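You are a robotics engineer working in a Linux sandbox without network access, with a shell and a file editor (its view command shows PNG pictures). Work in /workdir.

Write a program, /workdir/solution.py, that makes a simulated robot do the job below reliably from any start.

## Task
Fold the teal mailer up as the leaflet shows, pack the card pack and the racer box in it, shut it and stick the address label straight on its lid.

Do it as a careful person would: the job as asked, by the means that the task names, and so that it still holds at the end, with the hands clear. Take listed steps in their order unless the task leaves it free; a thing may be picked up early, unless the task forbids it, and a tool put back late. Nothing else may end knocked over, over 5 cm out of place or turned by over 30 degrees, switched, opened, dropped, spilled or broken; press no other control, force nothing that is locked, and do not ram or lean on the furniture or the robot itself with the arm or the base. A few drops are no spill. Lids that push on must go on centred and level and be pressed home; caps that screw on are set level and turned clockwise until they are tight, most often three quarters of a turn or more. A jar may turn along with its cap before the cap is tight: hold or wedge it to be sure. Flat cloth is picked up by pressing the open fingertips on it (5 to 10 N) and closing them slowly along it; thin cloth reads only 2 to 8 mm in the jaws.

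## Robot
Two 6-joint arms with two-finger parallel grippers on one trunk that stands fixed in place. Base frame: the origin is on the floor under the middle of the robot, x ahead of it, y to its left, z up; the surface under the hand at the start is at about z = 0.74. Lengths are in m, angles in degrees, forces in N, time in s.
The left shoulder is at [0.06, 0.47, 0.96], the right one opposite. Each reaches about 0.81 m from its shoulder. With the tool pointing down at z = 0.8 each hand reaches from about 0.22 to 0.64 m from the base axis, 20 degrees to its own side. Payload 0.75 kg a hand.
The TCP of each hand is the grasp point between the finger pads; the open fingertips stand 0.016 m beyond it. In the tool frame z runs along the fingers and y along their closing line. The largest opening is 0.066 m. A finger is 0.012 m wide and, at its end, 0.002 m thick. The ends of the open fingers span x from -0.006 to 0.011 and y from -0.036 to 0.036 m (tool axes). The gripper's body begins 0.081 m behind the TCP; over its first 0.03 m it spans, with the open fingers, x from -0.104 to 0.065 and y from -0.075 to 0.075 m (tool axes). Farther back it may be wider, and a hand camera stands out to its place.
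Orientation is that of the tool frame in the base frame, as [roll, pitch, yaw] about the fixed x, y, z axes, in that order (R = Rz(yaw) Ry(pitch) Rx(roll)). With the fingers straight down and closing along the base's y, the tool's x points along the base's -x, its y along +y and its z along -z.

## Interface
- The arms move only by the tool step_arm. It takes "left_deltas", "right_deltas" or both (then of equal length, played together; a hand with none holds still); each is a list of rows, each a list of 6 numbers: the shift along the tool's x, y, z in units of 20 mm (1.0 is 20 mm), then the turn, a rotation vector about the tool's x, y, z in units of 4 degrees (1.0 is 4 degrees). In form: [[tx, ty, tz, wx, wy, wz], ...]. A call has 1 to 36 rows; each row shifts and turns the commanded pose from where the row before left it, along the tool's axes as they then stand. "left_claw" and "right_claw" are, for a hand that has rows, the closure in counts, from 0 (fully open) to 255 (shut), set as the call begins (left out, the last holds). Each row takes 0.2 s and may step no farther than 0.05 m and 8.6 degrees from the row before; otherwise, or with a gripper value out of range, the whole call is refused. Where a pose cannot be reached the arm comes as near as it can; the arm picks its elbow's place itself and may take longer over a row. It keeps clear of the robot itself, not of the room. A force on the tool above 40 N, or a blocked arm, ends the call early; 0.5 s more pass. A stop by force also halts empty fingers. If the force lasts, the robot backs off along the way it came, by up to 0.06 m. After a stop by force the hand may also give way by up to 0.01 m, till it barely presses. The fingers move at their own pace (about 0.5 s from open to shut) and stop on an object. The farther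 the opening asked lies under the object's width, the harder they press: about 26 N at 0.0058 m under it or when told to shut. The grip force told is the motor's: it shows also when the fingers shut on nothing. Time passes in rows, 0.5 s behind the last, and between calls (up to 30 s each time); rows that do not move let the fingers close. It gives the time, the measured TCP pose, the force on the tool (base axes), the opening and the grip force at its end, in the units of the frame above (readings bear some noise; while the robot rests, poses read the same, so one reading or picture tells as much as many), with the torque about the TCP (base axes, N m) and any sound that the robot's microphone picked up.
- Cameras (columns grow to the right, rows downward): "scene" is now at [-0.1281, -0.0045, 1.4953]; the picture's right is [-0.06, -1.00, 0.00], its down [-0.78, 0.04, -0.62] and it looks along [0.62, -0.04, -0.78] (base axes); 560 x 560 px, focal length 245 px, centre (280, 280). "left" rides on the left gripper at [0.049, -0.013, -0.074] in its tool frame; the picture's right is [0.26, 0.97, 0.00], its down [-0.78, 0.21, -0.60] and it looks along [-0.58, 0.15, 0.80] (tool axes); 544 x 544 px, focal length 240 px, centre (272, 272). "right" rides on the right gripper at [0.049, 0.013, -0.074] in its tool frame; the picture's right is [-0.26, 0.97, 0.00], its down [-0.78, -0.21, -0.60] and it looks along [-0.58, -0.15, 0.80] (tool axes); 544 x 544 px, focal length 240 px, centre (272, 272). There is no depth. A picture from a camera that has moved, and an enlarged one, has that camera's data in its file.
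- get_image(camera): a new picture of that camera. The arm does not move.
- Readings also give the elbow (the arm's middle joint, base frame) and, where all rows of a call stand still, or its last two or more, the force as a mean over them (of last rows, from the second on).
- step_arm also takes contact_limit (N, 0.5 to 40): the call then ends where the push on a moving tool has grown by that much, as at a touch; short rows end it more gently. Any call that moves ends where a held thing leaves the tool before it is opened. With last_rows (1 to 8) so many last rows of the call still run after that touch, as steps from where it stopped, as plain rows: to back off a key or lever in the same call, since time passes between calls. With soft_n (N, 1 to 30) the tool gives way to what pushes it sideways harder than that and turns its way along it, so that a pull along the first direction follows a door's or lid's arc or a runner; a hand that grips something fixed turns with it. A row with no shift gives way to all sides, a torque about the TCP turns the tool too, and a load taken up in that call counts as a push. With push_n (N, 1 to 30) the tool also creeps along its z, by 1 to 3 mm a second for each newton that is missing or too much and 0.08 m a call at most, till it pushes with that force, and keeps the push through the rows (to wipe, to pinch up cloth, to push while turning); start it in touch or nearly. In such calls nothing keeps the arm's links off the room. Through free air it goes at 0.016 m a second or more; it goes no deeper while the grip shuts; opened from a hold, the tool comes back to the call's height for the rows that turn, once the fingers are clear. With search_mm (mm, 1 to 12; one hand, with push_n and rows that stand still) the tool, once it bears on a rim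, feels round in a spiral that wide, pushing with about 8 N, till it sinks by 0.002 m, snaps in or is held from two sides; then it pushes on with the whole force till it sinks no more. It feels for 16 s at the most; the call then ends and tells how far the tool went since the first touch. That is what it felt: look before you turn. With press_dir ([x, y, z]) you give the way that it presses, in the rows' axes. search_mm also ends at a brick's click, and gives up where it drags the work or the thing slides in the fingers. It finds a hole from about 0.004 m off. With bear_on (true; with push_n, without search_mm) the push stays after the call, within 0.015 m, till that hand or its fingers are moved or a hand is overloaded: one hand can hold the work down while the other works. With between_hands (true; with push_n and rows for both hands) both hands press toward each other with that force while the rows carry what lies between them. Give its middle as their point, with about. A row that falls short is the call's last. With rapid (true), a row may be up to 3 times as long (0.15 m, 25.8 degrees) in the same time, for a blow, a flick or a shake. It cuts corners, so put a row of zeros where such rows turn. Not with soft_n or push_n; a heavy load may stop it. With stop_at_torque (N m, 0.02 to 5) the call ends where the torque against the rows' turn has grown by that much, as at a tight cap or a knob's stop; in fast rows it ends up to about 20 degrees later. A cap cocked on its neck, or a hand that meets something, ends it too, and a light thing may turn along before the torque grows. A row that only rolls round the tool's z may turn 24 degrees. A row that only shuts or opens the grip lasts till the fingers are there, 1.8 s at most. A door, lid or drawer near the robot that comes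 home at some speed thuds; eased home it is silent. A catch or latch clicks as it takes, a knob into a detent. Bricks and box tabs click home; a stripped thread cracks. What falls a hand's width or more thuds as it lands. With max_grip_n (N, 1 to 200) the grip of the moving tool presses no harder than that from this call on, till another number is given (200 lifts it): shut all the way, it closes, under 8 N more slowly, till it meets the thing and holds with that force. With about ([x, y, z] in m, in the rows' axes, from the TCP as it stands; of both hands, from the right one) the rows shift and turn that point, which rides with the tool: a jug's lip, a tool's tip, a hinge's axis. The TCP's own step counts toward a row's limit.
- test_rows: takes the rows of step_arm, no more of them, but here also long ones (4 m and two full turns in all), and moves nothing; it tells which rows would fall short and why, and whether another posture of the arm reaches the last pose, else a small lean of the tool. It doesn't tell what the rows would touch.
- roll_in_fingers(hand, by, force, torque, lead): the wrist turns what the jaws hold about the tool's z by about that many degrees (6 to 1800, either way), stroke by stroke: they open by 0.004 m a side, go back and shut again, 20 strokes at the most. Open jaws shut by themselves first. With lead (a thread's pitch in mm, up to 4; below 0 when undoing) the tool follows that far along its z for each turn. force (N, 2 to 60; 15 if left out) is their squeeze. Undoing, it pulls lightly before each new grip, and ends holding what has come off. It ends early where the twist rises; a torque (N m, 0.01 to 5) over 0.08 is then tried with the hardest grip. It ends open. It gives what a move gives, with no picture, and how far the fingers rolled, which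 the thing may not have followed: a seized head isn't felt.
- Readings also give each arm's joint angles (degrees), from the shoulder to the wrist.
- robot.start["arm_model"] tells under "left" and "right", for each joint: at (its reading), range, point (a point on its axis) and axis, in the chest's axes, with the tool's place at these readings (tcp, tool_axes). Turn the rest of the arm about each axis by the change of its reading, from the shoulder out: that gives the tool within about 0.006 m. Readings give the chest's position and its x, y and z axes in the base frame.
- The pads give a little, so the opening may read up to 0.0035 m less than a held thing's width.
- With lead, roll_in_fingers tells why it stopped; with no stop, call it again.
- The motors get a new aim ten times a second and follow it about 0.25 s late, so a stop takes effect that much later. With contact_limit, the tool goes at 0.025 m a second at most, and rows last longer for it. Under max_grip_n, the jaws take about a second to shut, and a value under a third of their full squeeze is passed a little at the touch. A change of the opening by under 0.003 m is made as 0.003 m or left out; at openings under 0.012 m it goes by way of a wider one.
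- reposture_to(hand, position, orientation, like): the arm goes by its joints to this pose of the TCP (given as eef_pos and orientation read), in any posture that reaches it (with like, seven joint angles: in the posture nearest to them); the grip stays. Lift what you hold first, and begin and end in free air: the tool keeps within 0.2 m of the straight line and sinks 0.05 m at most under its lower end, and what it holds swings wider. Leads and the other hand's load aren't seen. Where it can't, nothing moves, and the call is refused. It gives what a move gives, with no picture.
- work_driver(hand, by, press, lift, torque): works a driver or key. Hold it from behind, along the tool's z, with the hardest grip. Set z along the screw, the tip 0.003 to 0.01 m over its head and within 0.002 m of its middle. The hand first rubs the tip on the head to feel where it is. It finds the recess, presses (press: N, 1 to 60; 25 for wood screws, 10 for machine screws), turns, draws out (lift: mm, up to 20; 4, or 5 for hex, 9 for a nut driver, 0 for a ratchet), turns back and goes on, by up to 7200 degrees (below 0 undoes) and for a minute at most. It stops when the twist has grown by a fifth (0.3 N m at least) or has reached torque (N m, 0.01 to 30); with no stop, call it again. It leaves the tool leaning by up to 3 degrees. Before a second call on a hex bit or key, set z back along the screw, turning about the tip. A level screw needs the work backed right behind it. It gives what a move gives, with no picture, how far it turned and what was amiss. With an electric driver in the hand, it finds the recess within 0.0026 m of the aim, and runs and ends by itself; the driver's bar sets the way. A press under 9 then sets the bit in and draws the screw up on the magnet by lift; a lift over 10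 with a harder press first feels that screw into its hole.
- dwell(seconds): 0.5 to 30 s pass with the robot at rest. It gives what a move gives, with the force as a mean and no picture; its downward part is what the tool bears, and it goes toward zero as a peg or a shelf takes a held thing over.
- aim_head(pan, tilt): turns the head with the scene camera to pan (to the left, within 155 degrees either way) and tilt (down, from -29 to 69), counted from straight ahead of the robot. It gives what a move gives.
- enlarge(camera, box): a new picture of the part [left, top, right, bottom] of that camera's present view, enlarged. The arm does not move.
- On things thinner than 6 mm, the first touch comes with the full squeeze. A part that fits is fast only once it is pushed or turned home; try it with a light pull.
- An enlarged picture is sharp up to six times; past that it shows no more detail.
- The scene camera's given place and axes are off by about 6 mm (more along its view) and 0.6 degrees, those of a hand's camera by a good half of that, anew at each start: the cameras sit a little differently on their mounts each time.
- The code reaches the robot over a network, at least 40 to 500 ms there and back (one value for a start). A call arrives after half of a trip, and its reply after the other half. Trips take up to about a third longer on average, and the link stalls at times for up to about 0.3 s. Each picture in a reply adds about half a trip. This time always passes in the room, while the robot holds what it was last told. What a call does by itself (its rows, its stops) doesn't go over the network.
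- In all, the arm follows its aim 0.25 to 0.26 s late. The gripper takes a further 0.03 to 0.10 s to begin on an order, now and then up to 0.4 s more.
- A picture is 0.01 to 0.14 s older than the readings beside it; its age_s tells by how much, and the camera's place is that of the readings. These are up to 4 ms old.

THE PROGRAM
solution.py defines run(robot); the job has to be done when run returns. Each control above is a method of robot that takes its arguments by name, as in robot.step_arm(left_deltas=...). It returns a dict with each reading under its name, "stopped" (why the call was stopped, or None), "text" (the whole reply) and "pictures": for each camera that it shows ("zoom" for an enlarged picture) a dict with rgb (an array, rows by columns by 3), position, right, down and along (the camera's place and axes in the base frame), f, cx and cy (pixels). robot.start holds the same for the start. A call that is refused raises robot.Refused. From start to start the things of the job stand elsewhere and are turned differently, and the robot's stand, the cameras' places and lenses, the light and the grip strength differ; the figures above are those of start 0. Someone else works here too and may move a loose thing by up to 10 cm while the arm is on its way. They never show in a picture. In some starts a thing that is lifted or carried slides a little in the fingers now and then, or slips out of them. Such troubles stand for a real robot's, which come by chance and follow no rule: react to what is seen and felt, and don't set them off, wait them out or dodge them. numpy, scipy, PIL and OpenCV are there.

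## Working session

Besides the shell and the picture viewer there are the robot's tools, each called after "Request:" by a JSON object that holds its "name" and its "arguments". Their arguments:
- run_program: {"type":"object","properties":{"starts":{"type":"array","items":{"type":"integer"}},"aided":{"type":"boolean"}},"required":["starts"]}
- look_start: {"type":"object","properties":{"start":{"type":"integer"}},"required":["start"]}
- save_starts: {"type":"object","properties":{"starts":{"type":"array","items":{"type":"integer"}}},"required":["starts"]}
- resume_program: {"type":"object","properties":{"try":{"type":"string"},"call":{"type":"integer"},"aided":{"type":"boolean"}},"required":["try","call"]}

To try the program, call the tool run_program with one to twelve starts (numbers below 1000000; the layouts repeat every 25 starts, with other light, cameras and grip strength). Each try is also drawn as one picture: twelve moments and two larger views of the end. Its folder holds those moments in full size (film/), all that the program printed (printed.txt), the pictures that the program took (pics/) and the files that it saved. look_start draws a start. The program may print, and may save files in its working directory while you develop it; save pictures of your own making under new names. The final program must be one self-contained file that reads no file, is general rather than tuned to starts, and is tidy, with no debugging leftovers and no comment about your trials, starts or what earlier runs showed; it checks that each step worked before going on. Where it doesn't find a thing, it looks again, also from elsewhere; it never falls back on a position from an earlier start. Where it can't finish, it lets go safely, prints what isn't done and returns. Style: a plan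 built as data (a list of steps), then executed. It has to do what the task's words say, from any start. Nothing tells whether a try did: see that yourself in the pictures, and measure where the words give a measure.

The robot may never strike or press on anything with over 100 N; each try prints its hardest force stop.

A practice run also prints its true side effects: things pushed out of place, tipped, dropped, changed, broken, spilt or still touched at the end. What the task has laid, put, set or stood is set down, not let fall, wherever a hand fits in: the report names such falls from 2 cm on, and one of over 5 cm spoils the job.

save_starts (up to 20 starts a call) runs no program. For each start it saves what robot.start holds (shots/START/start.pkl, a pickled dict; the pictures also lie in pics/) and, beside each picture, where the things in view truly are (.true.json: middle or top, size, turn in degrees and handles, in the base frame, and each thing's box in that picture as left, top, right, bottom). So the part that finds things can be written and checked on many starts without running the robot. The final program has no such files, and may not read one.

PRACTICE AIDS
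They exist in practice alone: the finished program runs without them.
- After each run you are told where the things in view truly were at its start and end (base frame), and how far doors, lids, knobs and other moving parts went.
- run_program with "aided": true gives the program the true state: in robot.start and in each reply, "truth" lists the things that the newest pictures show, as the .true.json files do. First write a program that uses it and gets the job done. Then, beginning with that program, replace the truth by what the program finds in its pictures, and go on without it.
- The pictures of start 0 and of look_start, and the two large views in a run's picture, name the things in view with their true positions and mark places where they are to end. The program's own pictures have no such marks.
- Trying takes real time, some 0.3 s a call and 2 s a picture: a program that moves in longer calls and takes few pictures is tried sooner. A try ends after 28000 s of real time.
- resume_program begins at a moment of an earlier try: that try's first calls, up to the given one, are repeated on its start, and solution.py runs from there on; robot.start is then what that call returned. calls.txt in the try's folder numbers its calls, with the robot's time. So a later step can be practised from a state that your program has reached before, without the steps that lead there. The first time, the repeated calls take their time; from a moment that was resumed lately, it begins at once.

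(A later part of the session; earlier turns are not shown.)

View /workdir/v/a.png

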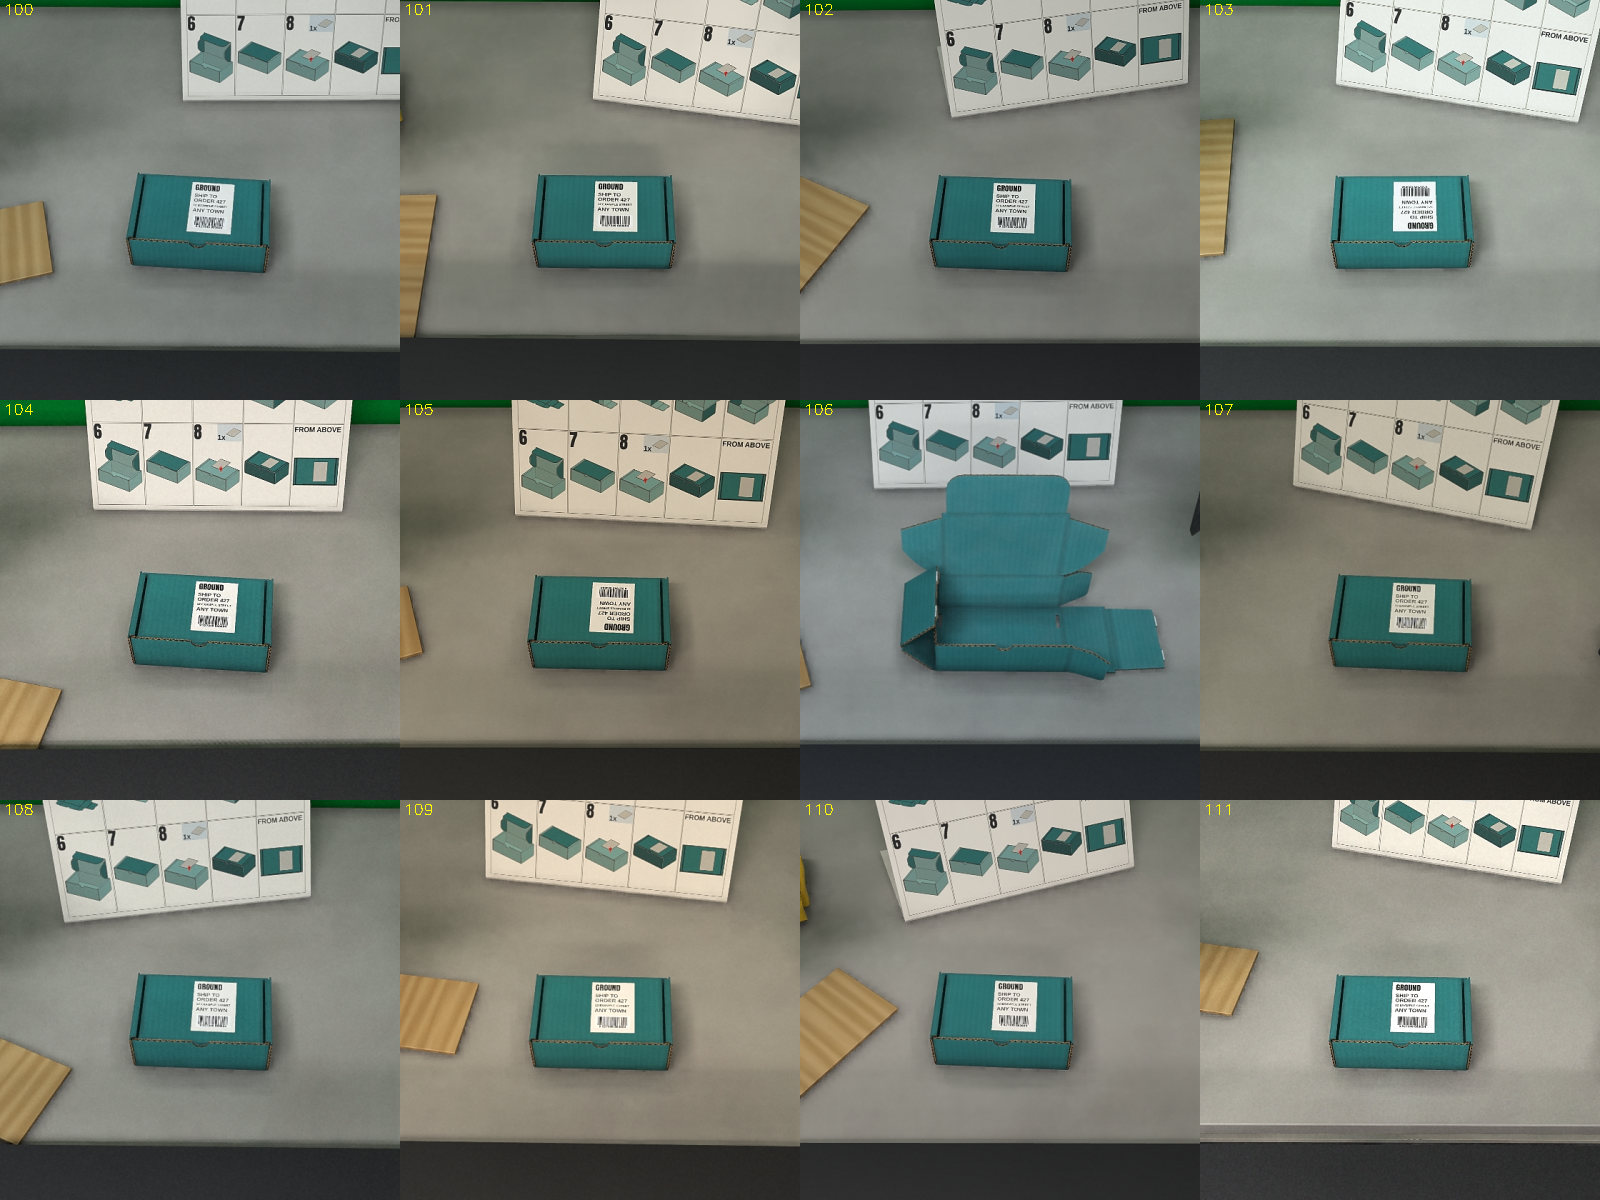

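```bash
cd /workdir/src; cat s4_job.py
```

```text
# ---------------------------------------------------------------- the job

END = {'back': 1, 'front': -1}
GAZES = ((20, 60), (-20, 60), (0, 55))


def park_pose(hand):
    side = SIDE[hand]
    return pose(attitude(0, 25 * side, 180 * side), (370, 290 * side, TABLE + 220))


def finger(axes, place, outward, width=OPEN):
    """Pose of a hand whose finger on the outward side ends at this place."""
    return pose(axes, place) @ shift(0, -np.sign(axes[:, 1] @ outward) * width / 2, 0)


def on_panel(mailer, panel, point, bearing, rise, camera):
    """Pose of a hand with its fingertips on both sides of a point of a panel.

    Seen on the flat blank, the hand lies towards this bearing and rises from the card by this angle, with its
    camera to the left (1) or the right (-1) of the bearing.
    """
    frame = mailer.frames()[list(PANELS).index(panel)]
    return frame @ pose(turn(EZ, bearing) @ turn(EY, -rise) @ np.column_stack([camera * EY, -camera * EZ, -EX]), point)


def raised(tip, height):
    return shift(z=height) @ tip


def at_level(tip, level):
    return raised(tip, TABLE + level - tip[2, 3])


def drawn_back(tip, distance):
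    return tip @ shift(z=-distance)


def grounded(tip, level, width=0.0):
    """This pose, lifted or lowered till the lowest corner of its fingertips is at this level over the table."""
    low = tip[2, 3] - 5.2 * abs(tip[2, 0]) - (width / 2 + 1) * abs(tip[2, 1])
    return raised(tip, TABLE + level - low)


def through(keys, steps=3):
    """Rows of numbers that lead evenly through the given rows, the first one left out."""
    keys = np.array(keys, float)
    return [a + (b - a) * share for a, b in zip(keys, keys[1:]) for share in np.linspace(0, 1, steps + 1)[1:]]


class Job:
    """What is known of the scene, and the moves that many steps share."""

    def __init__(self, robot):
        self.rig = Rig(robot)
        self.mailer, self.goods, self.doubted = None, {}, None
        self.label, self.pinch, self.grasp = None, None, None
        self.places, self.obstacles = {}, []
        self.feeder_yaw, self.finger_room = 0.0, 6.0
        self.clicks = dict.fromkeys(HANDS, 0)
        self.finished = set()

    def pictures(self, point, span):
        return [self.rig.close_up(point, span), *map(self.rig.picture, HANDS)]

    def elsewhere(self, search):
        """Run a search, and while it finds nothing run it again with the head turned another way."""
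        for pan, tilt in GAZES:
            try:
                return search()
            except MISHAPS:
                self.rig.call('aim_head', pan=pan, tilt=tilt)
                self.rig.picture('scene')
        return search()

    def look(self, folds, in_doubt=False):
        """See the mailer anew, with the hands parked. folds tells how its creases should have changed."""
        def search():
            pictures, best, most = self.pictures(carry(self.mailer.frame, (20, 0, 60)), 560), None, 0.45
            for far, angles in itertools.product((False, True), (folds, {})):
                guess = self.mailer.changed(angles=angles)
                seen = track(rove(guess, pictures) if far else guess, pictures, folds)
                note('  quality', far, round(quality(seen, pictures), 2))  # dev
                if quality(seen, pictures) > most:
                    best, most = seen, quality(seen, pictures)
                if most > 0.62 and not (in_doubt and angles):
                    break
            self.seen(pictures, best)  # dev
            if best is None:
                raise Setback('the mailer is not in view')
            return best

        self.mailer = self.elsewhere(search)

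    def check(self):
        """Make sure, just before a hand touches it, that the mailer is still in its place."""
        pictures = [self.rig.close_up(carry(self.mailer.frame, (20, 0, 30)), 560)]
        seen = refine(climb(self.mailer, pictures), pictures, [])
        distance, angle = gap(seen.frame, self.mailer.frame)
        note('  check', round(distance, 1), round(angle, 1), round(agreement(seen, pictures)), round(agreement(self.mailer, pictures)))  # dev
        if (distance > 6 or angle > 3) and agreement(seen, pictures) > agreement(self.mailer, pictures):
            raise Moved('the mailer has been moved')

    def glance(self, *creases):
        """Follow the mailer and these creases while the hands are at work on it."""
        self.mailer = refine(self.mailer, [self.rig.close_up(carry(self.mailer.frame, (20, 0, 80)), 500)], creases, (12, 7, 4, 3))
        self.seen([], self.mailer)  # dev

    def find(self, name):
        """Search the board and then the mailer's surroundings for one of the goods."""
        def search():
            last = self.goods[name].middle if name in self.goods else vec(400, self.places['packing'][1] + 380, TABLE)
            for point, span in ((last, 420), (vec(400, 250, TABLE), 900)):
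                try:
                    return find_goods(name, self.pictures(point, span), self.mailer)
                except Setback as setback:
                    failure = setback
            raise failure

        self.goods[name] = self.elsewhere(search)
        self.seen_thing(name, self.goods[name])  # dev
        return self.goods[name]

    def confirm(self, name, thing, hand, levels=()):
        """See a thing, which may rest at one of these other levels, from the hand that is about to take it.

        If that fails, the head has to find it twice in the same place.
        """
        picture, doubted, self.doubted = self.rig.picture(hand), self.doubted, None
        seen, match = fit_edges(thing, picture, ON_THE_FLAT, vec(8, 8, 4))
        for level in levels:
            other, rival = fit_edges(thing.resting(level, self.rig.view.camera), picture, ON_THE_FLAT, vec(8, 8, 4))
            if rival > match + 0.06:
                seen, match = other, rival
        self.seen_thing(name, seen, match)  # dev
        if match > 0.55:
            return seen
        seen, match = fit_block(thing, [Stencil(picture, name)], ON_THE_FLAT)
        self.seen_thing(name, seen, match)  # dev
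        if match > 0.65 and norm(seen.middle - thing.middle) < 10:
            return seen
        if doubted is None or norm(doubted.middle - thing.middle) > 4:
            self.doubted = thing
            raise Moved(f'the {name} has been moved')
        return thing

    def axes(self, lean_x, lean_y, camera):
        """Tool axes given in the mailer's frame."""
        return self.mailer.frame[:3, :3] @ attitude(lean_x, lean_y, camera)

    def nearer_hand(self):
        return 'left' if self.mailer.place[1] > -20 else 'right'

    def approach(self, hand, tip, back, width):
        self.rig.travel({hand: drawn_back(tip, back)}, {hand: width})
        self.check()

    def recover(self):
        """After a setback: ease off, let go of the card, back away and park."""
        for hand in sorted(HANDS, key=lambda hand: hand not in self.rig.stopped):
            arm = self.rig.arm[hand]
            if self.grasp is None and arm.asked + 1 < arm.width:
                self.rig.grip(hand, min(arm.width + 25, OPEN), max_grip_n=200)
            for way in (drawn_back(raised(arm.tip, 5), 80), raised(arm.tip, 80), shift(30, 30 * SIDE[hand], 80) @ arm.tip):
                try:
                    if gap(arm.tip, park_pose(hand))[0] > 60:
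                        self.rig.move({hand: way}, stride=15)
                    self.park(hand)
                    break
                except Setback as setback:
                    print(setback)
            else:
                self.rig.anchor(hand, park_pose(hand))

    def park(self, *hands):
        for hand in hands:
            arm = self.rig.arm[hand]
            if arm.flipped or not arm.synced:
                self.rig.move({hand: pose(arm.goal[:3, :3], park_pose(hand)[:3, 3])}, stride=35)
                self.rig.anchor(hand, park_pose(hand))
        self.rig.travel({hand: park_pose(hand) for hand in hands})

    def leave(self, *hands, back=130):
        """Lift the hands off what they touch, draw them back and park them."""
        def way(hand):
            tip = raised(self.rig.arm[hand].goal, 8)
            clear = drawn_back(tip, back)
            return [tip, clear, pose(tip[:3, :3], between(clear, park_pose(hand), 0.6)[:3, 3])]

        self.rig.move({hand: way(hand) for hand in hands})
        self.park(*hands)

    def press(self, hand, tip, newtons, width=0.0):
        """Set the fingertips down gently from just above, and press."""
        self.rig.move({hand: raised(tip, 5)}, free=True, width={hand: width})
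        self.rig.settle(hand)
        for push in sorted({1.5, newtons}):
            self.rig.move({hand: tip}, stride=2, force={hand: -push * EZ})

    def hold_down(self, hand, point, axes, width=0.0):
        """Pin the card to the table at this point of the mailer's frame."""
        tip = grounded(pose(axes, carry(self.mailer.frame, (*point, 0))), CARD, width)
        self.approach(hand, tip, 130, width)
        self.rig.move({hand: drawn_back(tip, 30)}, free=True)
        self.press(hand, tip, 10, width)

    def pry(self, hand, creases, panel, point, outward, camera, tops, lean=0.0, above=60):
        """Raise a flap that lies on the table: press a finger against its edge and lift, a little more each time.

        The flap springs back to a little above the table, so the next bite gets under it. The hand ends there.
        """
        rig, flat = self.rig, self.mailer.changed(angles=dict.fromkeys(creases, 0))
        way = flat.frame[:3, :3] @ outward
        axes = self.axes(*(6 * outward[:2] + (lean, 0)), camera)

        def at(angle, beyond=0.0):
            spot = flat.changed(angles=dict.fromkeys(creases, angle / len(creases))).spot(panel, point + beyond * outward)
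            return raised(finger(axes, spot, way), -0.5 + 5.2 * abs(axes[2, 0]))

        rig.travel({hand: raised(at(0, 5), above)}, {hand: OPEN})
        rig.move({hand: raised(at(0, 5), 6)}, free=True)
        rig.settle(hand)
        rig.move({hand: at(0, 5)}, stride=4, force={hand: -2.5 * EZ})
        for top in tops:
            rig.move({hand: at(0)}, stride=3, force={hand: -5 * way - 2.5 * EZ}, rest=2)
            rig.move({hand: [at(top * share) for share in (0.33, 0.67, 1)]}, stride=6, force={hand: -5 * way})
            self.say(hand, panel, way)  # dev
            rig.move({hand: [at(0.8 * top, 7), at(0.4 * top, 7), raised(at(0, 5), 3), at(0, 5)]}, stride=10)
            self.say(hand, panel, way)  # dev

    def sweep(self, hand, panel, creases, keys, outward, width=OPEN, back=0, **options):
        """Lead a fingertip along with a folding panel, coming from this far back.

        Each key holds the angles of the creases, the fingertip's place on the flat blank and the hand's attitude.
        """
        way = []
        for key in through(keys[:1] + keys)[2:]:
            spot = self.mailer.changed(angles=dict(zip(creases, key))).spot(panel, key[-6:-3])
            way.append(finger(self.axes(*key[-3:]), spot, self.mailer.frame[:3, :3] @ outward, width))
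        if back:
            self.rig.travel({hand: drawn_back(way[0], back)}, {hand: width})
        self.rig.move({hand: way}, width={hand: width}, **{'stride': 12} | options)
        self.say(hand, panel, self.mailer.frame[:3, :3] @ outward)  # dev


# ---------------------------------------------------------------- moving the mailer about

EDGES = [(f'{hand} {panel}', vec(x, y * side, 0), vec(out_x, out_y * side, 0)) for hand, side in SIDE.items()
         for panel, x, y, out_x, out_y in (('inner wall', 52, 205, 1, 0), ('inner wall', -52, 205, -1, 0),
                                           ('wing', 190, 138.2, 0, 1), ('front ear', -85, 142.5, 0, 1))]
SHARES = np.linspace(0, 1, 7)
JAM = 70
HAND = np.array([(x, y, -z) for xs, ys, z in (((0,), (0,), 0), ((-24, 24), (-25, 25), 57), ((62,), (-26, 26), 88),
                                              ((-22, 22), (-75, -40, 40, 75), 97), ((-115, -70), (-22, 22), 113))
                 for x in xs for y in ys])


def is_clear(tip, obstacles):
    """Whether a closed hand at this pose passes over or beside these obstacles, each given by outline and height."""
    return all(cv2.pointPolygonTest(outline, point[:2], True) < -20
               for point in carry(tip, HAND) for outline, height in obstacles if point[2] < TABLE + height + 10)


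def drags(start, target):
    """Ways to slide the mailer straight with the fingertips pressed on its floor, which hardly lets it turn."""
    detours = [(target - start.place) * part for part in (1, 0.5)]
    if abs(target[2] - start.place[2]) > 12:
        detours += [vec(x, y, 0) for x in (-40, 0, 40) for y in (-45, 45, 80)]
    for hand, detour in itertools.product(HANDS, detours):
        grip = pose(attitude(0, 0, 180), (30, 0, CARD))
        if start.angles['back wall'] > 30:
            lean = np.interp(start.angles['back wall'], (65, 88), (-10, -28))
            grip = pose(attitude(lean, 0, 180), (-22, 15 * SIDE[hand], CARD + 5.2 * sin(-lean)))
        stages = [start.changed(share * detour * (1, 1, 0)) for share in SHARES]
        yield hand, stages, [mailer.frame @ grip for mailer in stages], OPEN, 6


def pushes(start, target, obstacles):
    """Ways to turn the mailer with a fingertip against one of its edges.

    The tip trails, or it would dig into the table. The hand leans away from the lid once that stands up, or, where
    there is no room for that, it turns its narrow side to the lid.
    """
    angle, raised_lid = np.clip(target[2] - start.place[2], -25, 25), start.angles['back wall'] > 30
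    middle, spread = (15 * EX, 115) if raised_lid else (45 * EX, 140)
    for (panel, point, outward), hand in itertools.product(EDGES, HANDS):
        lever, side = np.cross(outward, point - middle)[2], np.sign(point[1])
        if lever * angle <= 0 or start.spot(panel, point)[2] > TABLE + 6:
            continue
        pivot = middle + np.cross(outward, EZ) * spread ** 2 / lever
        frames = [start.frame @ about(pivot, EZ, share * angle) for share in SHARES]
        spots = [carry(start.frame, point + 12 * outward)] + [carry(frame, point + 4 * outward) for frame in frames]
        heading = unit(spots[-1] - spots[0])
        for away, camera in ((18, 180), (9, -90 * side)):
            lean = 12 * heading + raised_lid * abs(outward[0]) * away * side * start.frame[:3, 1]
            axes = attitude(max(lean[0] + 11 * max(heading[0], 0), 15 * (min(spot[0] for spot in spots) < 275)), lean[1], camera)
            way = [grounded(pose(axes, spot), 0) for spot in spots]
            if all(235 < tip[0, 3] < 600 and is_clear(tip, obstacles) for tip in way):
                yield hand, [Mailer(*frame[:2, 3], yaw_of(frame), start.angles) for frame in frames], way, 0, 1.5
                break


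def best_shove(job, target):
    """The drag or push within reach that brings the mailer nearest to a place without jamming or running it into something."""
< truncated lines 307-520 >
... It is pushed by its outer wall, as its other creases are weak by now."""
    side, wall = SIDE[hand], f'{hand} outer wall'
    now = job.mailer.angles[wall]

    def push(width, *keys):
        keys = [(angle, 4, reach * side, -under, *side_attitude(lean, side)) for angle, reach, under, lean in keys]
        job.sweep(hand, wall, [wall], keys, side * EY, width, stride=8, back=70)

    if now < 28:
        push(0, (10, 175, 7, 40), (15, 144, 7, 40), (50, 144, 2, 48), (88, 144, 2, 48), (40, 144, 2, 48))
        job.rig.move({hand: drawn_back(job.rig.arm[hand].goal, 60)})
    now = np.clip(now, 48, 80) - 8
    push(OPEN, (now, 142, 2, np.interp(now, (40, 88), (56, 35))), (88, 142, 2, 35))


def astride(job, hand, width, level, lean=0):
    """Pose of a hand over a side wall, with its outer finger against the wall."""
    return beside(job, hand, 94.7 - width / 2, level, lean)


def squeeze_side(job, hand):
    """Close hard on the doubled wall, which takes its tabs over the floor, then draw them into their slots with a light grip."""
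    job.mailer = job.mailer.changed(angles=dict(zip((f'{hand} {part}' for part in SIDE_PARTS), (88, 70, 20))))
    job.glance()
    rig, inward = job.rig, -SIDE[hand] * job.mailer.frame[:3, 1]
    push_side(job, hand, 56, (86, 62, 34, 44, 0, 24), (88, 76, 46, 44, 0, 17), stride=6)
    push_side(job, hand, 44, (88, 76, 46, 44, 0, 17), (90, 82, 58, 44, 0, 11), stride=6)
    for width, lean in ((30, 8), (18, 4), (12, 3)):
        rig.move({hand: astride(job, hand, width, 16, lean)}, stride=4, width={hand: width},
                 force={hand: inward - 3 * EZ}, rest=3)
        job.say(hand, 'floor', SIDE[hand] * EY)  # dev
    rig.grip(hand, 0)
    job.say(hand, 'floor', SIDE[hand] * EY)  # dev
    rig.move({hand: astride(job, hand, 10, 22)}, width={hand: 0}, rest=3, max_grip_n=7)
    job.say(hand, 'floor', SIDE[hand] * EY)  # dev
    rig.move({hand: astride(job, hand, 10, 16)}, stride=3, force={hand: -10 * EZ}, rest=3)
    job.say(hand, 'floor', SIDE[hand] * EY)  # dev
    rig.move({hand: astride(job, hand, 20, 20)}, width={hand: 26}, max_grip_n=200)
    job.say(hand, 'floor', SIDE[hand] * EY)  # dev
    rig.move({hand: [astride(job, hand, 50, 32, 10), astride(job, hand, 44, 52, 26), astride(job, hand, 10, 75, 42)]},
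             width={hand: OPEN}, stride=8)
    job.leave(hand, back=80)


def wall_top(job, hand, lean=36):
    """Pose of the closed fingers on top of a side wall, leaning out of the lid's way."""
    side = SIDE[hand]
    return pose(job.axes(-14, lean * side, 180 * side), carry(job.mailer.frame, (0, 89 * side, 69.5)))


def fold_side(job, hand):
    rig, outer = job.rig, job.mailer.angles[f'{hand} outer wall']
    before = rig.clicks - job.clicks[hand] * (outer > 82)
    job.clicks[hand] = 0
    hold_box(job, OTHER[hand])
    right_back_wall(job, hand)
    if outer < 20 and sum(job.mailer.angles[f'{hand} {part}'] for part in SIDE_PARTS) < 60:
        rig.travel({hand: beside(job, hand, 250, 110, 42)}, {hand: 0})
        lift_side(job, hand)
        roll_side(job, hand)
    else:
        catch_side(job, hand)
    squeeze_side(job, hand)
    let_go(job, OTHER[hand])
    job.clicks[hand] = rig.clicks - before


def press_side(job, hand):
    tip = wall_top(job, hand)
    job.approach(hand, tip, 60, 0)
    job.press(hand, tip, 6)
    job.rig.move({hand: tip}, force={hand: -14 * EZ}, rest=3)
    job.say(hand, 'floor', EZ)  # dev
    job.leave(hand, back=60)
    job.finished.add(f'{hand} side')


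# ---------------------------------------------------------------- packing and shutting

BERTHS = {'card pack': -24, 'racer box': 34}
LID_TOP = 67.5


def choose_hold(job, thing, home):
    """A thing's frame, the way round that the hand turns least on its way home, and the hand's pose in that frame."""
    arm = job.rig.arm['left']
    for along in (0, -20):
        hold = pose(attitude(-9, 0, 0), (along, 0, thing.size[2] - 11))
        frames = [frame for frame in (thing.frame, thing.frame @ pose(turn(EZ, 180))) if arm.reaches(frame @ hold)]
        for frame in sorted(frames, key=lambda frame: np.abs(arm.joints_for(frame @ hold) - arm.joints_for(home @ hold)).max()):
            if job.rig.allows('left', [at_level(frame @ hold, 130), frame @ hold, shift(-8, 0, -5) @ frame @ hold]):
                return frame, hold
    raise Setback('the goods are out of reach')


def pick_up(job, name, home):
    """Take one of the goods by its long sides with the left hand. Returns it and the hand's pose in its frame."""
    rig, arm, thing = job.rig, job.rig.arm['left'], job.find(name)
    thing.frame, hold = choose_hold(job, thing, home)
    inside = job.mailer.holds(thing.middle)
    opening = min(thing.size[1] + (12 if inside else 30), OPEN)
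    rig.travel({'left': at_level(thing.frame @ hold, 130)}, {'left': opening})
    rig.move({'left': raised(thing.frame @ hold, 45)}, free=True)
    rig.settle('left')
    thing = job.confirm(name, thing, 'left', (CARD,) if inside else (0, BOARD))
    rig.move({'left': [raised(thing.frame @ hold, 20), thing.frame @ hold]}, stride=8, free=True)
    rig.grip('left', 0, rest=7, max_grip_n=12)
    job.say('left', 'floor', EZ)  # dev
    if abs(arm.width - thing.size[1]) > 7:
        raise Setback(f'the {name} is not in the fingers')
    return thing, hold


def set_down(job, tip, width):
    rig = job.rig
    rig.move({'left': raised(tip, 5)}, stride=12, carrying=True, free=True)
    rig.settle('left')
    rig.move({'left': tip}, stride=3, force={'left': -2 * EZ}, rest=2)
    job.say('left', 'floor', EZ)  # dev
    rig.grip('left', width + 6, max_grip_n=200)
    rig.move({'left': [raised(tip, 30), at_level(tip, 130)]}, stride=15, free=True)


def pack(job, name):
    """Carry a thing low to the box, over its side wall, and set it down lengthwise towards the lid."""
    rig, arm = job.rig, job.rig.arm['left']
    home = job.mailer.frame @ shift(3, BERTHS[name], CARD)
    thing, hold = pick_up(job, name, home)
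    taken, gate = thing.frame @ hold, job.mailer.frame @ shift(-10, 200, 40) @ hold
    try:
        rig.move({'left': raised(taken, 30)}, stride=12, carrying=True, free=True)
        if not job.mailer.holds(thing.middle):
            rig.travel({'left': gate}, stride=25, carrying=True)
            rig.move({'left': [shift(*-50 * home[:3, 1]) @ at_level(gate, 95),
                               at_level(shift(*-13 * home[:3, 0]) @ home @ hold, 95)]}, carrying=True, free=True)
        job.check()
        held, seen = fit_edges(Block(arm.tip @ inv(hold), thing.size), rig.picture('left'), np.eye(6)[[0, 2, 4]], vec(20, 6, 8))
        job.seen_thing(name, held, seen, carry(inv(arm.tip @ inv(hold)), held.frame[:3, 3]), gap(held.frame, arm.tip @ inv(hold)))  # dev
        if seen > 0.5:
            hold = inv(held.frame) @ arm.tip
        rig.move({'left': raised(home @ hold, arm.tip[2, 3] - (home @ hold)[2, 3])}, stride=10, carrying=True, free=True)
        set_down(job, home @ hold, thing.size[1])
    except Setback:
        if abs(arm.width - thing.size[1]) < 7 and arm.asked < 1:
            rig.move({'left': at_level(arm.tip, 100)}, stride=12)
            rig.travel({'left': at_level(taken, 100)})
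            set_down(job, taken, thing.size[1])
        raise
    job.goods[name] = Block(home, thing.size)
    rig.move({'left': at_level(gate, 150)}, free=True)
    job.park('left')


def is_packed(job, attempts, name):
    """Whether a thing lies on the floor of the box in its own half, clear of where the lid's flaps go in."""
    if name not in job.goods:
        return False
    x, y, z = carry(inv(job.mailer.frame), job.find(name).corners()).T
    return z.min() < 8 and abs(x.mean()) < 25 and np.abs(y).max() < 76 and abs(y.mean() - BERTHS[name]) < 8 + 3 * attempts


def crease_tuck(job, angle, seconds):
    """Pinch the tuck flap from the side and fold it well over."""
    rig, now = job.rig, job.mailer.angles['tuck flap']

    def grip(angle):
        return on_panel(job.mailer.changed(angles={'tuck flap': angle}), 'tuck flap', (267, 58, CARD / 2), 70, 0, -1)

    hold_box(job, 'right', packed=True)
    rig.travel({'left': drawn_back(grip(now), 90)}, {'left': 44})
    rig.move({'left': grip(now)}, stride=15, free=True)
    rig.grip('left', 0)
    rig.move({'left': list(map(grip, np.linspace(now, angle, 16)[1:]))}, stride=10)
    rig.call('dwell', seconds=seconds)
    job.say('left', 'tuck flap', EZ)  # dev
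    rig.move({'left': list(map(grip, np.linspace(angle, angle - 55, 7)[1:]))}, stride=15)
    rig.grip('left', 30)
    job.leave('left', back=90)
    let_go(job, 'right')


def start_wing(job, hand):
    """Pinch a wing and turn it forwards. A mere push would only shut the lid."""
    rig, side, wing = job.rig, SIDE[hand], f'{hand} wing'
    now = job.mailer.angles[wing]

    def grip(angle):
        tip = on_panel(job.mailer.changed(angles={wing: angle}), wing, (178, 125 * side, CARD / 2), 35 * side, 0, side)
        return about(tip[:3, 3], EZ, -0.12 * angle * side) @ tip

    rig.travel({hand: drawn_back(grip(now), 80)}, {hand: 44})
    rig.move({hand: grip(now)}, stride=15, free=True)
    rig.grip(hand, 0)
    rig.move({hand: list(map(grip, np.linspace(now, 95, 12)[1:]))}, stride=10, rest=8)
    job.say(hand, wing, EZ)  # dev
    rig.move({hand: list(map(grip, np.linspace(95, 45, 6)[1:]))}, stride=15)
    rig.grip(hand, 36)
    rig.move({hand: drawn_back(grip(45), 70)}, free=True)
    job.say(hand, wing, EZ)  # dev
    job.mailer = job.mailer.changed(angles={wing: 45})


def crease_wing(job, hand, opening):
    """Wipe a wing over with one finger while the other passes behind the lid, and squeeze the two together."""
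    rig, side, wing = job.rig, SIDE[hand], f'{hand} wing'
    axes, ahead, now = job.axes(0, 68 * side, 90 * side), -job.mailer.frame[:3, 0], job.mailer.angles[wing]

    def wiping(angle, under=1.0, width=OPEN):
        return finger(axes, job.mailer.changed(angles={wing: angle}).spot(wing, (174, 124 * side, -under)), ahead, width)

    def around(level):
        return pose(axes, job.mailer.spot('lid', (174, 22 * side, level)))

    rig.travel({hand: drawn_back(wiping(now, 16), 60)}, {hand: OPEN})
    rig.move({hand: wiping(now, 16)}, stride=15, free=True)
    inward = {hand: -4 * side * job.mailer.frame[:3, 1]}
    rig.move({hand: list(map(wiping, np.linspace(now, 125, 7)))}, stride=8, force=inward)
    rig.move({hand: wiping(142, 1, 34)}, width={hand: 34}, force=inward, rest=2)
    job.say(hand, wing, ahead)  # dev
    rig.move({hand: around(opening / 2)}, width={hand: opening}, stride=6, force=inward, rest=15)
    job.say(hand, wing, ahead)  # dev
    for width in (40, 54, OPEN):
        rig.move({hand: around(width / 2 + 2)}, width={hand: width}, stride=6)
    rig.move({hand: drawn_back(around(OPEN / 2 + 2), 120)}, stride=15, free=True)
    job.say(hand, wing, ahead)  # dev
    job.mailer = job.mailer.changed(angles={wing: 92})


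def fold_wing(job, hand):
    hold_box(job, OTHER[hand], packed=True)
    if job.mailer.angles[f'{hand} wing'] < 40:
        start_wing(job, hand)
    crease_wing(job, hand, 25)
    job.park(hand)
    let_go(job, OTHER[hand])


def shut_lid(job):
    """With one finger on the lid and one on the tuck flap, lead the flap in behind the front wall. Then press the lid home."""
    rig = job.rig

    def axes(lean):
        return job.mailer.frame[:3, :3] @ turn(EY, lean) @ attitude(0, 20, 90)

    def astride(angle):
        folded, slant = job.mailer.changed(angles={'lid': angle, 'tuck flap': 113}), np.interp(angle, (0, 68), (8, 42))
        reach = 38 * cos(slant) / sin(113)
        front = folded.spot('tuck flap', (231.4 + reach, 30, 0))
        rear = folded.spot('lid', (231.4 - 38 * sin(slant) + reach * cos(113), 30, 0))
        return pose(axes(slant - angle), (front + rear) / 2)

    def behind(angle, lean, width):
        spot = job.mailer.changed(angles={'lid': angle}).spot('lid', (196, 30, 0))
        return finger(axes(lean), spot, job.mailer.frame[:3, 0], width)

    def on_tuck(tuck, angle):
        spot = job.mailer.changed(angles={'tuck flap': tuck, 'lid': angle}).spot('tuck flap', (273.5, 30, 0))
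        return finger(axes(8 - lid), spot, -job.mailer.frame[:3, 0], 54)

    now = job.mailer.angles['tuck flap'], job.mailer.angles['lid']
    lid = max(now[1], 0)
    first = on_tuck(*now)
    above = drawn_back(about(first[:3, 3], job.mailer.frame[:3, 0], -12) @ first, 48)
    rig.travel({'right': drawn_back(wall_top(job, 'right'), 60), 'left': above}, {'right': 0, 'left': 54})
    job.check()
    job.press('right', wall_top(job, 'right'), 10)
    rig.move({'left': raised(first, 5)}, free=True)
    rig.settle('left')
    rig.move({'left': [on_tuck(*angles) for angles in np.linspace(now, (110, lid), 7)]}, stride=6,
             force={'left': -6 * EZ}, rest=2)
    rig.insist('left', -6 * EZ, 18)
    job.say('left', 'floor', EZ)  # dev
    rig.move({'left': astride(lid)}, width={'left': 41}, force={'left': -6 * EZ}, rest=3)
    job.say('left', 'floor', EZ)  # dev
    rig.move({'left': list(map(astride, np.linspace(lid, 50, 10)[1:]))}, stride=7, force={'left': -4 * EZ}, rest=2)
    push = rig.insist('left', -4 * EZ, 14)
    job.say('left', 'floor', EZ)  # dev
    rig.move({'left': list(map(astride, np.linspace(50, 68, 5)[1:]))}, stride=5, force={'left': push}, rest=2)
    rig.insist('left', push, 14)
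    job.say('left', 'floor', EZ)  # dev
    rig.move({'left': behind(69, -12, 44)}, width={'left': 47}, stride=5, force={'left': -6 * EZ})
    job.say('left', 'floor', EZ)  # dev
    rig.move({'left': [behind(angle, 8, 47) for angle in (72, 78, 84, 90)]}, stride=5, force={'left': -8 * EZ})
    job.say('left', 'floor', EZ)  # dev
    rig.move({'left': behind(90, 8, 47)}, force={'left': -12 * EZ})
    rig.call('dwell', seconds=20)
    job.say('left', 'floor', EZ)  # dev
    rig.move({'left': behind(90, 8, 47)})
    rig.move({'left': behind(78, 8, 47)}, stride=2)
    job.say('left', 'floor', EZ)  # dev
    job.leave('left', 'right', back=80)


def dabbing(frame, y, hand):
    """Pose of a hand with its fingertips before and behind this place on the Y axis of a frame."""
    return frame @ pose(attitude(0, 14 * SIDE[hand], 90 * SIDE[hand]), (0, y, 0))


def press_lid(job):
    """Push the lid home, in case it has come up with its flaps still in the box. It is not forced."""
    rig, hand = job.rig, job.nearer_hand()
    tip = dabbing(job.mailer.frame @ shift(z=LID_TOP), 0, hand)
    job.approach(hand, tip, 70, OPEN)
    for height in range(25, 4, -4):
        rig.move({hand: raised(tip, height)}, stride=8)
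        note('  lid', height, (rig.arm[hand].tip - tip)[2, 3].round(1), rig.arm[hand].force.round())  # dev
        if (rig.arm[hand].tip - tip)[2, 3] > height + 6:
            raise Setback('the lid does not give')
    job.press(hand, tip, 10, OPEN)
    rig.call('dwell', seconds=3)
    job.say(hand, 'floor', EZ)  # dev
    job.leave(hand, back=60)
    job.finished.add('lid')
```

```bash
cd /workdir/src; cat > ev2.py <<'EOF'
import sys,glob,cv2,numpy as np
# ev2.py RUN : per try, the zoom picture some way before the end in which most non-teal colour lies in the box
run=sys.argv[1]; ims=[]
for d in sorted(glob.glob(f'/workdir/runs/{run}_start*')):
    zs=sorted(glob.glob(d+'/pics/*_zoom.png'),key=lambda f:int(f.split('/')[-1].split('_')[0]))
    print(d[-8:], [int(z.split('/')[-1].split('_')[0]) for z in zs][-26:])
EOF
python3 ev2.py 096 | head -3
```

```text
start100 [607, 610, 613, 630, 643, 646, 650, 665, 669, 689, 693, 723, 727, 756, 760, 800, 804, 825, 830, 831, 848, 853, 869, 872, 874, 928]
start101 [561, 577, 589, 592, 595, 607, 620, 623, 627, 649, 653, 680, 684, 713, 717, 753, 757, 778, 783, 784, 801, 806, 821, 824, 826, 878]
start102 [599, 602, 605, 619, 631, 634, 638, 651, 655, 677, 681, 711, 715, 745, 750, 784, 788, 809, 814, 815, 833, 837, 853, 856, 858, 917]
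```

```bash
cd /workdir/src; cat > ev2.py <<'EOF'
import sys,glob,cv2,numpy as np
run=sys.argv[1]; ims=[]; k=int(sys.argv[2])
for d in sorted(glob.glob(f'/workdir/runs/{run}_start*')):
    zs=sorted(glob.glob(d+'/pics/*_zoom.png'),key=lambda f:int(f.split('/')[-1].split('_')[0]))
    im=cv2.imread(zs[k]); h=len(im); im=im[int(.2*h):int(.8*h),int(.2*h):int(.8*h)]; im=cv2.resize(im,(330,330),interpolation=cv2.INTER_AREA)
    cv2.putText(im,d.split('start')[-1]+' '+zs[k].split('/')[-1][:3],(3,14),0,0.5,(0,255,255),1); ims.append(im)
while len(ims)%4: ims.append(np.zeros_like(ims[0]))
cv2.imwrite('/workdir/v/a.png',np.vstack([np.hstack(ims[i:i+4]) for i in range(0,len(ims),4)]))
EOF
python3 ev2.py 096 -13
```

```text
(no output)
```

View /workdir/v/a.png

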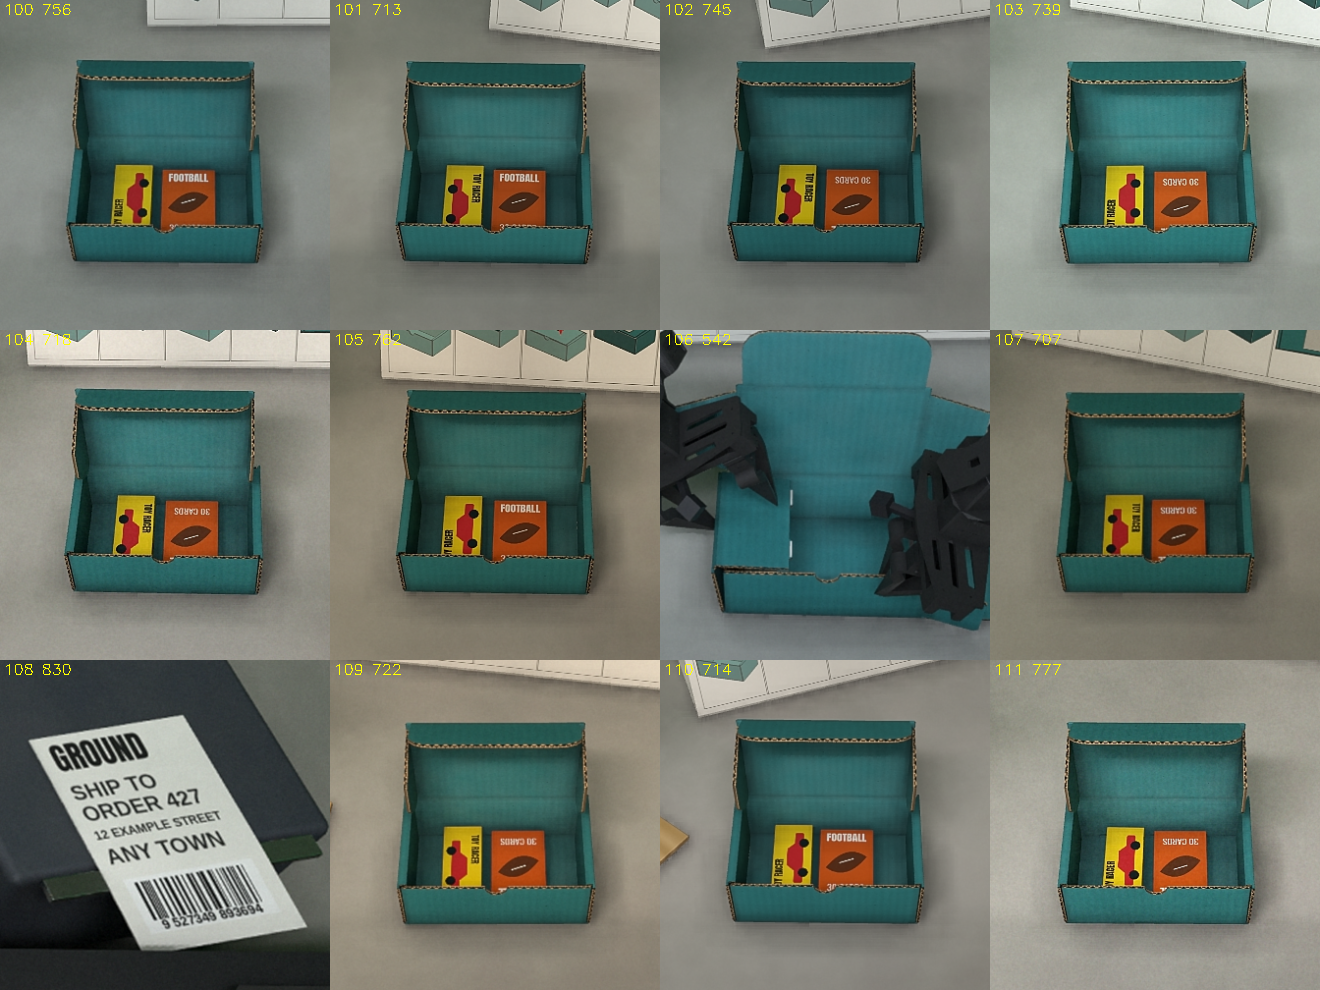

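```bash
cd /workdir/src; sed -n 305,525p s4_job.py
```

```text
def best_shove(job, target):
    """The drag or push within reach that brings the mailer nearest to a place without jamming or running it into something."""
    def cost(shove, then_push=True):
        hand, stages, way, width = shove[:4]
        miss = stages[-1].place - target
        left = norm(miss[:2]) + 8 * max(abs(miss[2]) - 1.5, 0)
        left += JAM * (not width and job.rig.arm[hand].digs_in(way[0], (way[-1] - way[0])[:3, 3]))
        if width and then_push and abs(miss[2]) > 12:
            left = min([left, *(130 + cost(push, False) for push in pushes(stages[-1], target, job.obstacles))])
        overlap = max(sum(cv2.intersectConvexConvex(outline_of(corners), outline)[0] for corners in mailer.footprint()
                          for outline, _ in job.obstacles) for mailer in stages[2::2])
        return left + overlap / 4 - SIDE[hand] * way[0][1, 3] / 1000 + 100 * (gap(way[0], way[-1])[0] < 6)

    for shove in sorted([*drags(job.mailer, target), *pushes(job.mailer, target, job.obstacles)], key=cost):
        hand, _, way = shove[:3]
        if job.rig.arm[hand].reaches(drawn_back(way[0], 110), *way, shift(15, -15 * SIDE[hand]) @ way[-1]):
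            return shove
    raise Setback('the mailer is out of reach')


def slide(job, target):
    """Take the mailer towards a place: by shoves while its front wall lies flat, then by a wall."""
    rig = job.rig
    if job.mailer.angles['front wall'] > 60:
        hand = 'left' if job.mailer.place[1] + target[1] > -20 else 'right'
        hold_box(job, hand, target, packed=job.mailer.angles['tuck flap'] > 30)
        return let_go(job, hand)
    hand, stages, way, width, newtons = best_shove(job, target)
    note('  shove', hand, width, way[0][:3, 3].round(), stages[-1].place.round())  # dev
    job.approach(hand, way[0], 110, width)
    job.press(hand, way[0], newtons, width)
    job.mailer = stages[-1]
    rig.move({hand: way[1:]}, stride=8, force={hand: -newtons * EZ})
    behind = np.clip((way[-1] - rig.arm[hand].tip)[:2, 3], -15, 15)
    rig.move({hand: shift(*behind) @ way[-1]}, stride=4, force={hand: -newtons * EZ})
    note('  behind', behind, (way[-1] - rig.arm[hand].tip)[:3, 3])  # dev
    rig.move({hand: way[-1] if width else between(way[-1], way[-2], 8 / max(gap(way[-1], way[-2])[0], 0.1))})
    job.leave(hand, back=110)


# ---------------------------------------------------------------- folding

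def raise_handle(job, end):
    """Stand the left ear of a wall up, to serve as a handle."""
    ear, x = f'left {end} ear', 92 * END[end]
    if end == 'back':
        job.hold_down('right', (-15, 30), job.axes(0, -30, -90))
    else:
        job.hold_down('right', (-25, -22), job.axes(-13, -28, 95))
    job.pry('left', [ear], ear, vec(x, 142.5, 0), EY, 180, (22, 40))
    job.sweep('left', ear, [ear], [(angle, x, reach, under, 0, lean, 180) for angle, reach, under, lean in (
        (0, 138, 1, 6), (20, 136, -12, 6), (40, 136, -8, 10), (70, 134, -1, 20), (112, 134, -1, 18))], EY, rest=2)
    job.sweep('left', ear, [ear], [(90, x, 138, -1, 0, 22, 180), (60, x, 160, -8, 0, 25, 180)], EY, stride=18)
    job.leave('left', 'right', back=100)


def crease_wall(job, end, angle, seconds):
    """Pinch the left ear of a wall and fold the wall well over by it. The ear is bent so that the hand clears the table."""
    rig, wall, ear, way = job.rig, f'{end} wall', f'left {end} ear', END[end]

    def bent(angle):
        bend = np.interp(angle, (0, 20, 35, 45, 60, 75, 110, 130, 145, 165), (45, 40, 29, 22, 11, 0, -3, -14, -30, -48))
        return job.mailer.changed(angles={wall: angle, ear: bend})

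    def grip(angle, back=0.0):
        point = (way * (102 + back * (0.3 + 0.5 * sin(angle))), 109 + back, CARD / 2)
        return on_panel(bent(angle), ear, point, 90 - 18 * way, 0, way)

    def thumb(angle):
        return pose(job.axes(8 if end == 'back' else -34, -10, -180), bent(angle).spot(wall, (way * 112, -25, -2)))

    now, after = job.mailer.angles[wall], np.clip(angle - 65, 60, 100)
    aside = shift(*(job.mailer.spot(ear, (way * 102, 125, 0)) - bent(now).spot(ear, (way * 102, 125, 0))))
    rig.anchor('left', grip(now, 120), True)
    if end == 'front' and not rig.allows('left', [grip(now, 50), grip(now), grip(now + 20)]):
        job.places[wall] = job.mailer.place + (15, 0, -3)
        raise Setback(f'the {wall} lies too near the robot')
    job.check()
    rig.move({'left': aside @ grip(now, 50)}, width={'left': 44}, free=True)
    rig.move({'left': aside @ grip(now)}, stride=15, free=True)
    job.say('left', ear, EZ)  # dev
    rig.move({'left': grip(now)}, width={'left': 0}, rest=4)
    rig.move({'left': [grip(between) for between in np.linspace(now, min(angle, 135), 16)[1:]]}, stride=10)
    if angle > 135:
        rig.travel({'right': drawn_back(thumb(135), 90)}, {'right': 0})
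        rig.move({'right': thumb(128)}, free=True)
        down = np.linspace(135, angle, 6)
        rig.move({'left': list(map(grip, down)), 'right': list(map(thumb, down))}, stride=6, force={'right': -5 * EZ})
        for newtons in range(7, 20, 2):
            note('thumb', newtons, (rig.arm['right'].tip - thumb(angle))[:3, 3], )  # dev
            if (rig.arm['right'].tip - thumb(angle))[2, 3] < 1:
                break
            rig.move({'right': thumb(angle)}, force={'right': -newtons * EZ})
    rig.call('dwell', seconds=seconds)
    job.say('right', wall, EZ)  # dev
    if angle > 135:
        rig.move({'left': list(map(grip, down[::-1])), 'right': list(map(thumb, down[::-1]))}, stride=10)
        job.leave('right', back=90)
    rig.move({'left': [grip(between) for between in np.linspace(min(angle, 135), after, 6)[1:]]}, stride=15)
    rig.grip('left', 40)
    rig.move({'left': [grip(after, 50), raised(grip(after, 100), 60)]})
    job.park('left')


def box_grip(mailer, hand, packed=False):
    """Pose of a hand that pinches the front wall: or a side wall of the packed box, clear of the lid's flaps."""
    side = SIDE[hand]
    if packed:
        return mailer.frame @ pose(attitude(-29, 0, 0), (-22, 89.8 * side, 50))
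    return mailer.frame @ pose(attitude(0, 22 * side, -90 * side), (-56.5, 48 * side, 39))


def hold_box(job, hand, place=None, packed=False):
    """Pinch the front wall, slide the box to this place, and press it on the table."""
    rig, tip = job.rig, box_grip(job.mailer, hand, packed)
    job.approach(hand, tip, 90, 40)
    rig.move({hand: tip}, stride=15, free=True)
    rig.settle(hand)
    rig.grip(hand, 0)
    if place is not None:
        way = [job.mailer.changed(share * (place - job.mailer.place)) for share in np.linspace(0, 1, 6)]
        rig.move({hand: [raised(box_grip(mailer, hand, packed), 2) for mailer in way]}, stride=12, free=True)
        rig.settle(hand)
        job.mailer = way[-1]
    rig.move({hand: box_grip(job.mailer, hand, packed)}, force={hand: -12 * EZ * (place is None)})


def let_go(job, hand):
    job.rig.move({hand: job.rig.arm[hand].goal})
    job.rig.grip(hand, 40)
    job.leave(hand, back=80)


def push_flap(job, hand, flap, point, leans, camera, top, rest):
    """Fold an upright flap over with the closed fingers on this point of it. The hand leans as given at 0 and 150 degrees."""
    side, now = SIDE[hand], job.mailer.angles[flap]

    def key(angle, under=4.0):
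        lean = [np.interp(angle, (0, 150), row) for row in np.transpose(leans)]
        return angle, point[0], point[1] * side, -under, lean[0], lean[1] * side, camera * side

    job.sweep(hand, flap, [flap], [key(now, 18), *map(key, np.linspace(now, top, 6))], EY, 0, back=70, rest=rest)
    job.sweep(hand, flap, [flap], [key(top), key(100), key(85, 10)], EY, 0, stride=18)
    job.rig.move({hand: drawn_back(job.rig.arm[hand].goal, 80)}, free=True)
    job.mailer = job.mailer.changed(angles={flap: 90})


def fold_ears(job, hand):
    """Push the ears on one side in. The push is low, so that it hardly tilts the walls."""
    hold_box(job, OTHER[hand])
    for end, leans, camera in (('front', ((-6, 38), (5, 46)), 205), ('back', ((8, 49), (-24, 55)), 190)):
        if job.mailer.angles[f'{hand} {end} ear'] < 76:
            push_flap(job, hand, f'{hand} {end} ear', (73 * END[end], 132), leans, camera, 153, 10)
    job.park(hand)
    let_go(job, OTHER[hand])


def right_back_wall(job, hand):
    """Tip the back wall inwards by a wing till it is all but upright. Any farther, and the side flap would catch the wing."""
    rig, side = job.rig, SIDE[hand]
    job.glance('back wall')
    if job.mailer.angles['back wall'] > 86.5:
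        return
    axes = job.axes(10, 45 * side, 180 * side)
    behind = pose(axes, job.mailer.spot(f'{hand} wing', (190, 112 * side, -18)))
    rig.travel({hand: drawn_back(behind, 70)}, {hand: 0})
    for x in (64, 59, 54, 47):
        rig.move({hand: [behind, pose(axes, carry(job.mailer.frame, (x, 112 * side, 135)))]}, stride=8, rest=3)
        rig.move({hand: behind}, stride=12)
        job.mailer.angles['back wall'] = max(job.mailer.angles['back wall'], 86)
        job.glance('back wall')
        if job.mailer.angles['back wall'] > 86.5:
            break
    rig.move({hand: drawn_back(behind, 70)})


def side_attitude(lean, side):
    """Leans and camera bearing of a hand at a side wall. The steeper it stands, the more it leans away from the lid."""
    return np.interp(lean, (0, 15, 28, 38, 47), (-33, -30, -18, -5, 0)), side * lean, 180 * side


def push_side(job, hand, width, *keys, **options):
    """Each key: three crease angles, the inner fingertip's reach along and gap to the inner wall, the hand's lean."""
    side, creases = SIDE[hand], [f'{hand} {part}' for part in SIDE_PARTS]
    keys = [(*angles, 4, side * (165 + reach), -under, *side_attitude(lean, side)) for *angles, reach, under, lean in keys]
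    job.sweep(hand, creases[2], creases, keys, -side * EY, width, **options)


def beside(job, hand, y, z, lean):
    return pose(job.axes(*side_attitude(lean, SIDE[hand])), carry(job.mailer.frame, (4, y * SIDE[hand], z)))


def lift_side(job, hand):
    """Tilt the box till the side flap is clear of the table, get under the flap and lift it."""
    rig, holder = job.rig, OTHER[hand]
    level = box_grip(job.mailer, holder)
    rig.move({holder: raised(about(level[:3, 3], job.mailer.frame[:3, 0], 7 * SIDE[hand]) @ level, 16)}, stride=8, free=True)
    rig.move({hand: [beside(job, hand, 243, 22, 41), beside(job, hand, 216, 20, 41)]}, stride=15, free=True)
    job.say(hand, 'floor', EZ)  # dev
    rig.move({hand: beside(job, hand, 203, 42, 50), holder: level}, stride=6)
    rig.move({holder: level}, force={holder: -12 * EZ})
    job.say(hand, 'floor', EZ)  # dev


def roll_side(job, hand):
    """Push the lifted side flap up, and then over the ears with the inner finger."""
    rig, inward = job.rig, -SIDE[hand] * job.mailer.frame[:3, 1]
    push_side(job, hand, 0, (12, 18, 8, 47, 3, 50), (30, 20, 12, 45, 3, 52), (60, 22, 16, 44, 3, 50))
    rig.move({hand: shift(*(-OPEN / 2 * cos(50) * inward - OPEN / 2 * sin(50) * EZ)) @ rig.arm[hand].goal})
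    rig.grip(hand, OPEN)
    push_side(job, hand, OPEN, (60, 22, 16, 44, 3, 50), (86, 22, 16, 44, 1, 42), (86, 42, 24, 44, 0, 32),
              (86, 62, 34, 44, 0, 24), stride=7)


def catch_side(job, hand):
    """Stand up a side flap that has sprung open. It is pushed by its outer wall, as its other creases are weak by now."""
    side, wall = SIDE[hand], f'{hand} outer wall'
    now = job.mailer.angles[wall]

    def push(width, *keys):
        keys = [(angle, 4, reach * side, -under, *side_attitude(lean, side)) for angle, reach, under, lean in keys]
```

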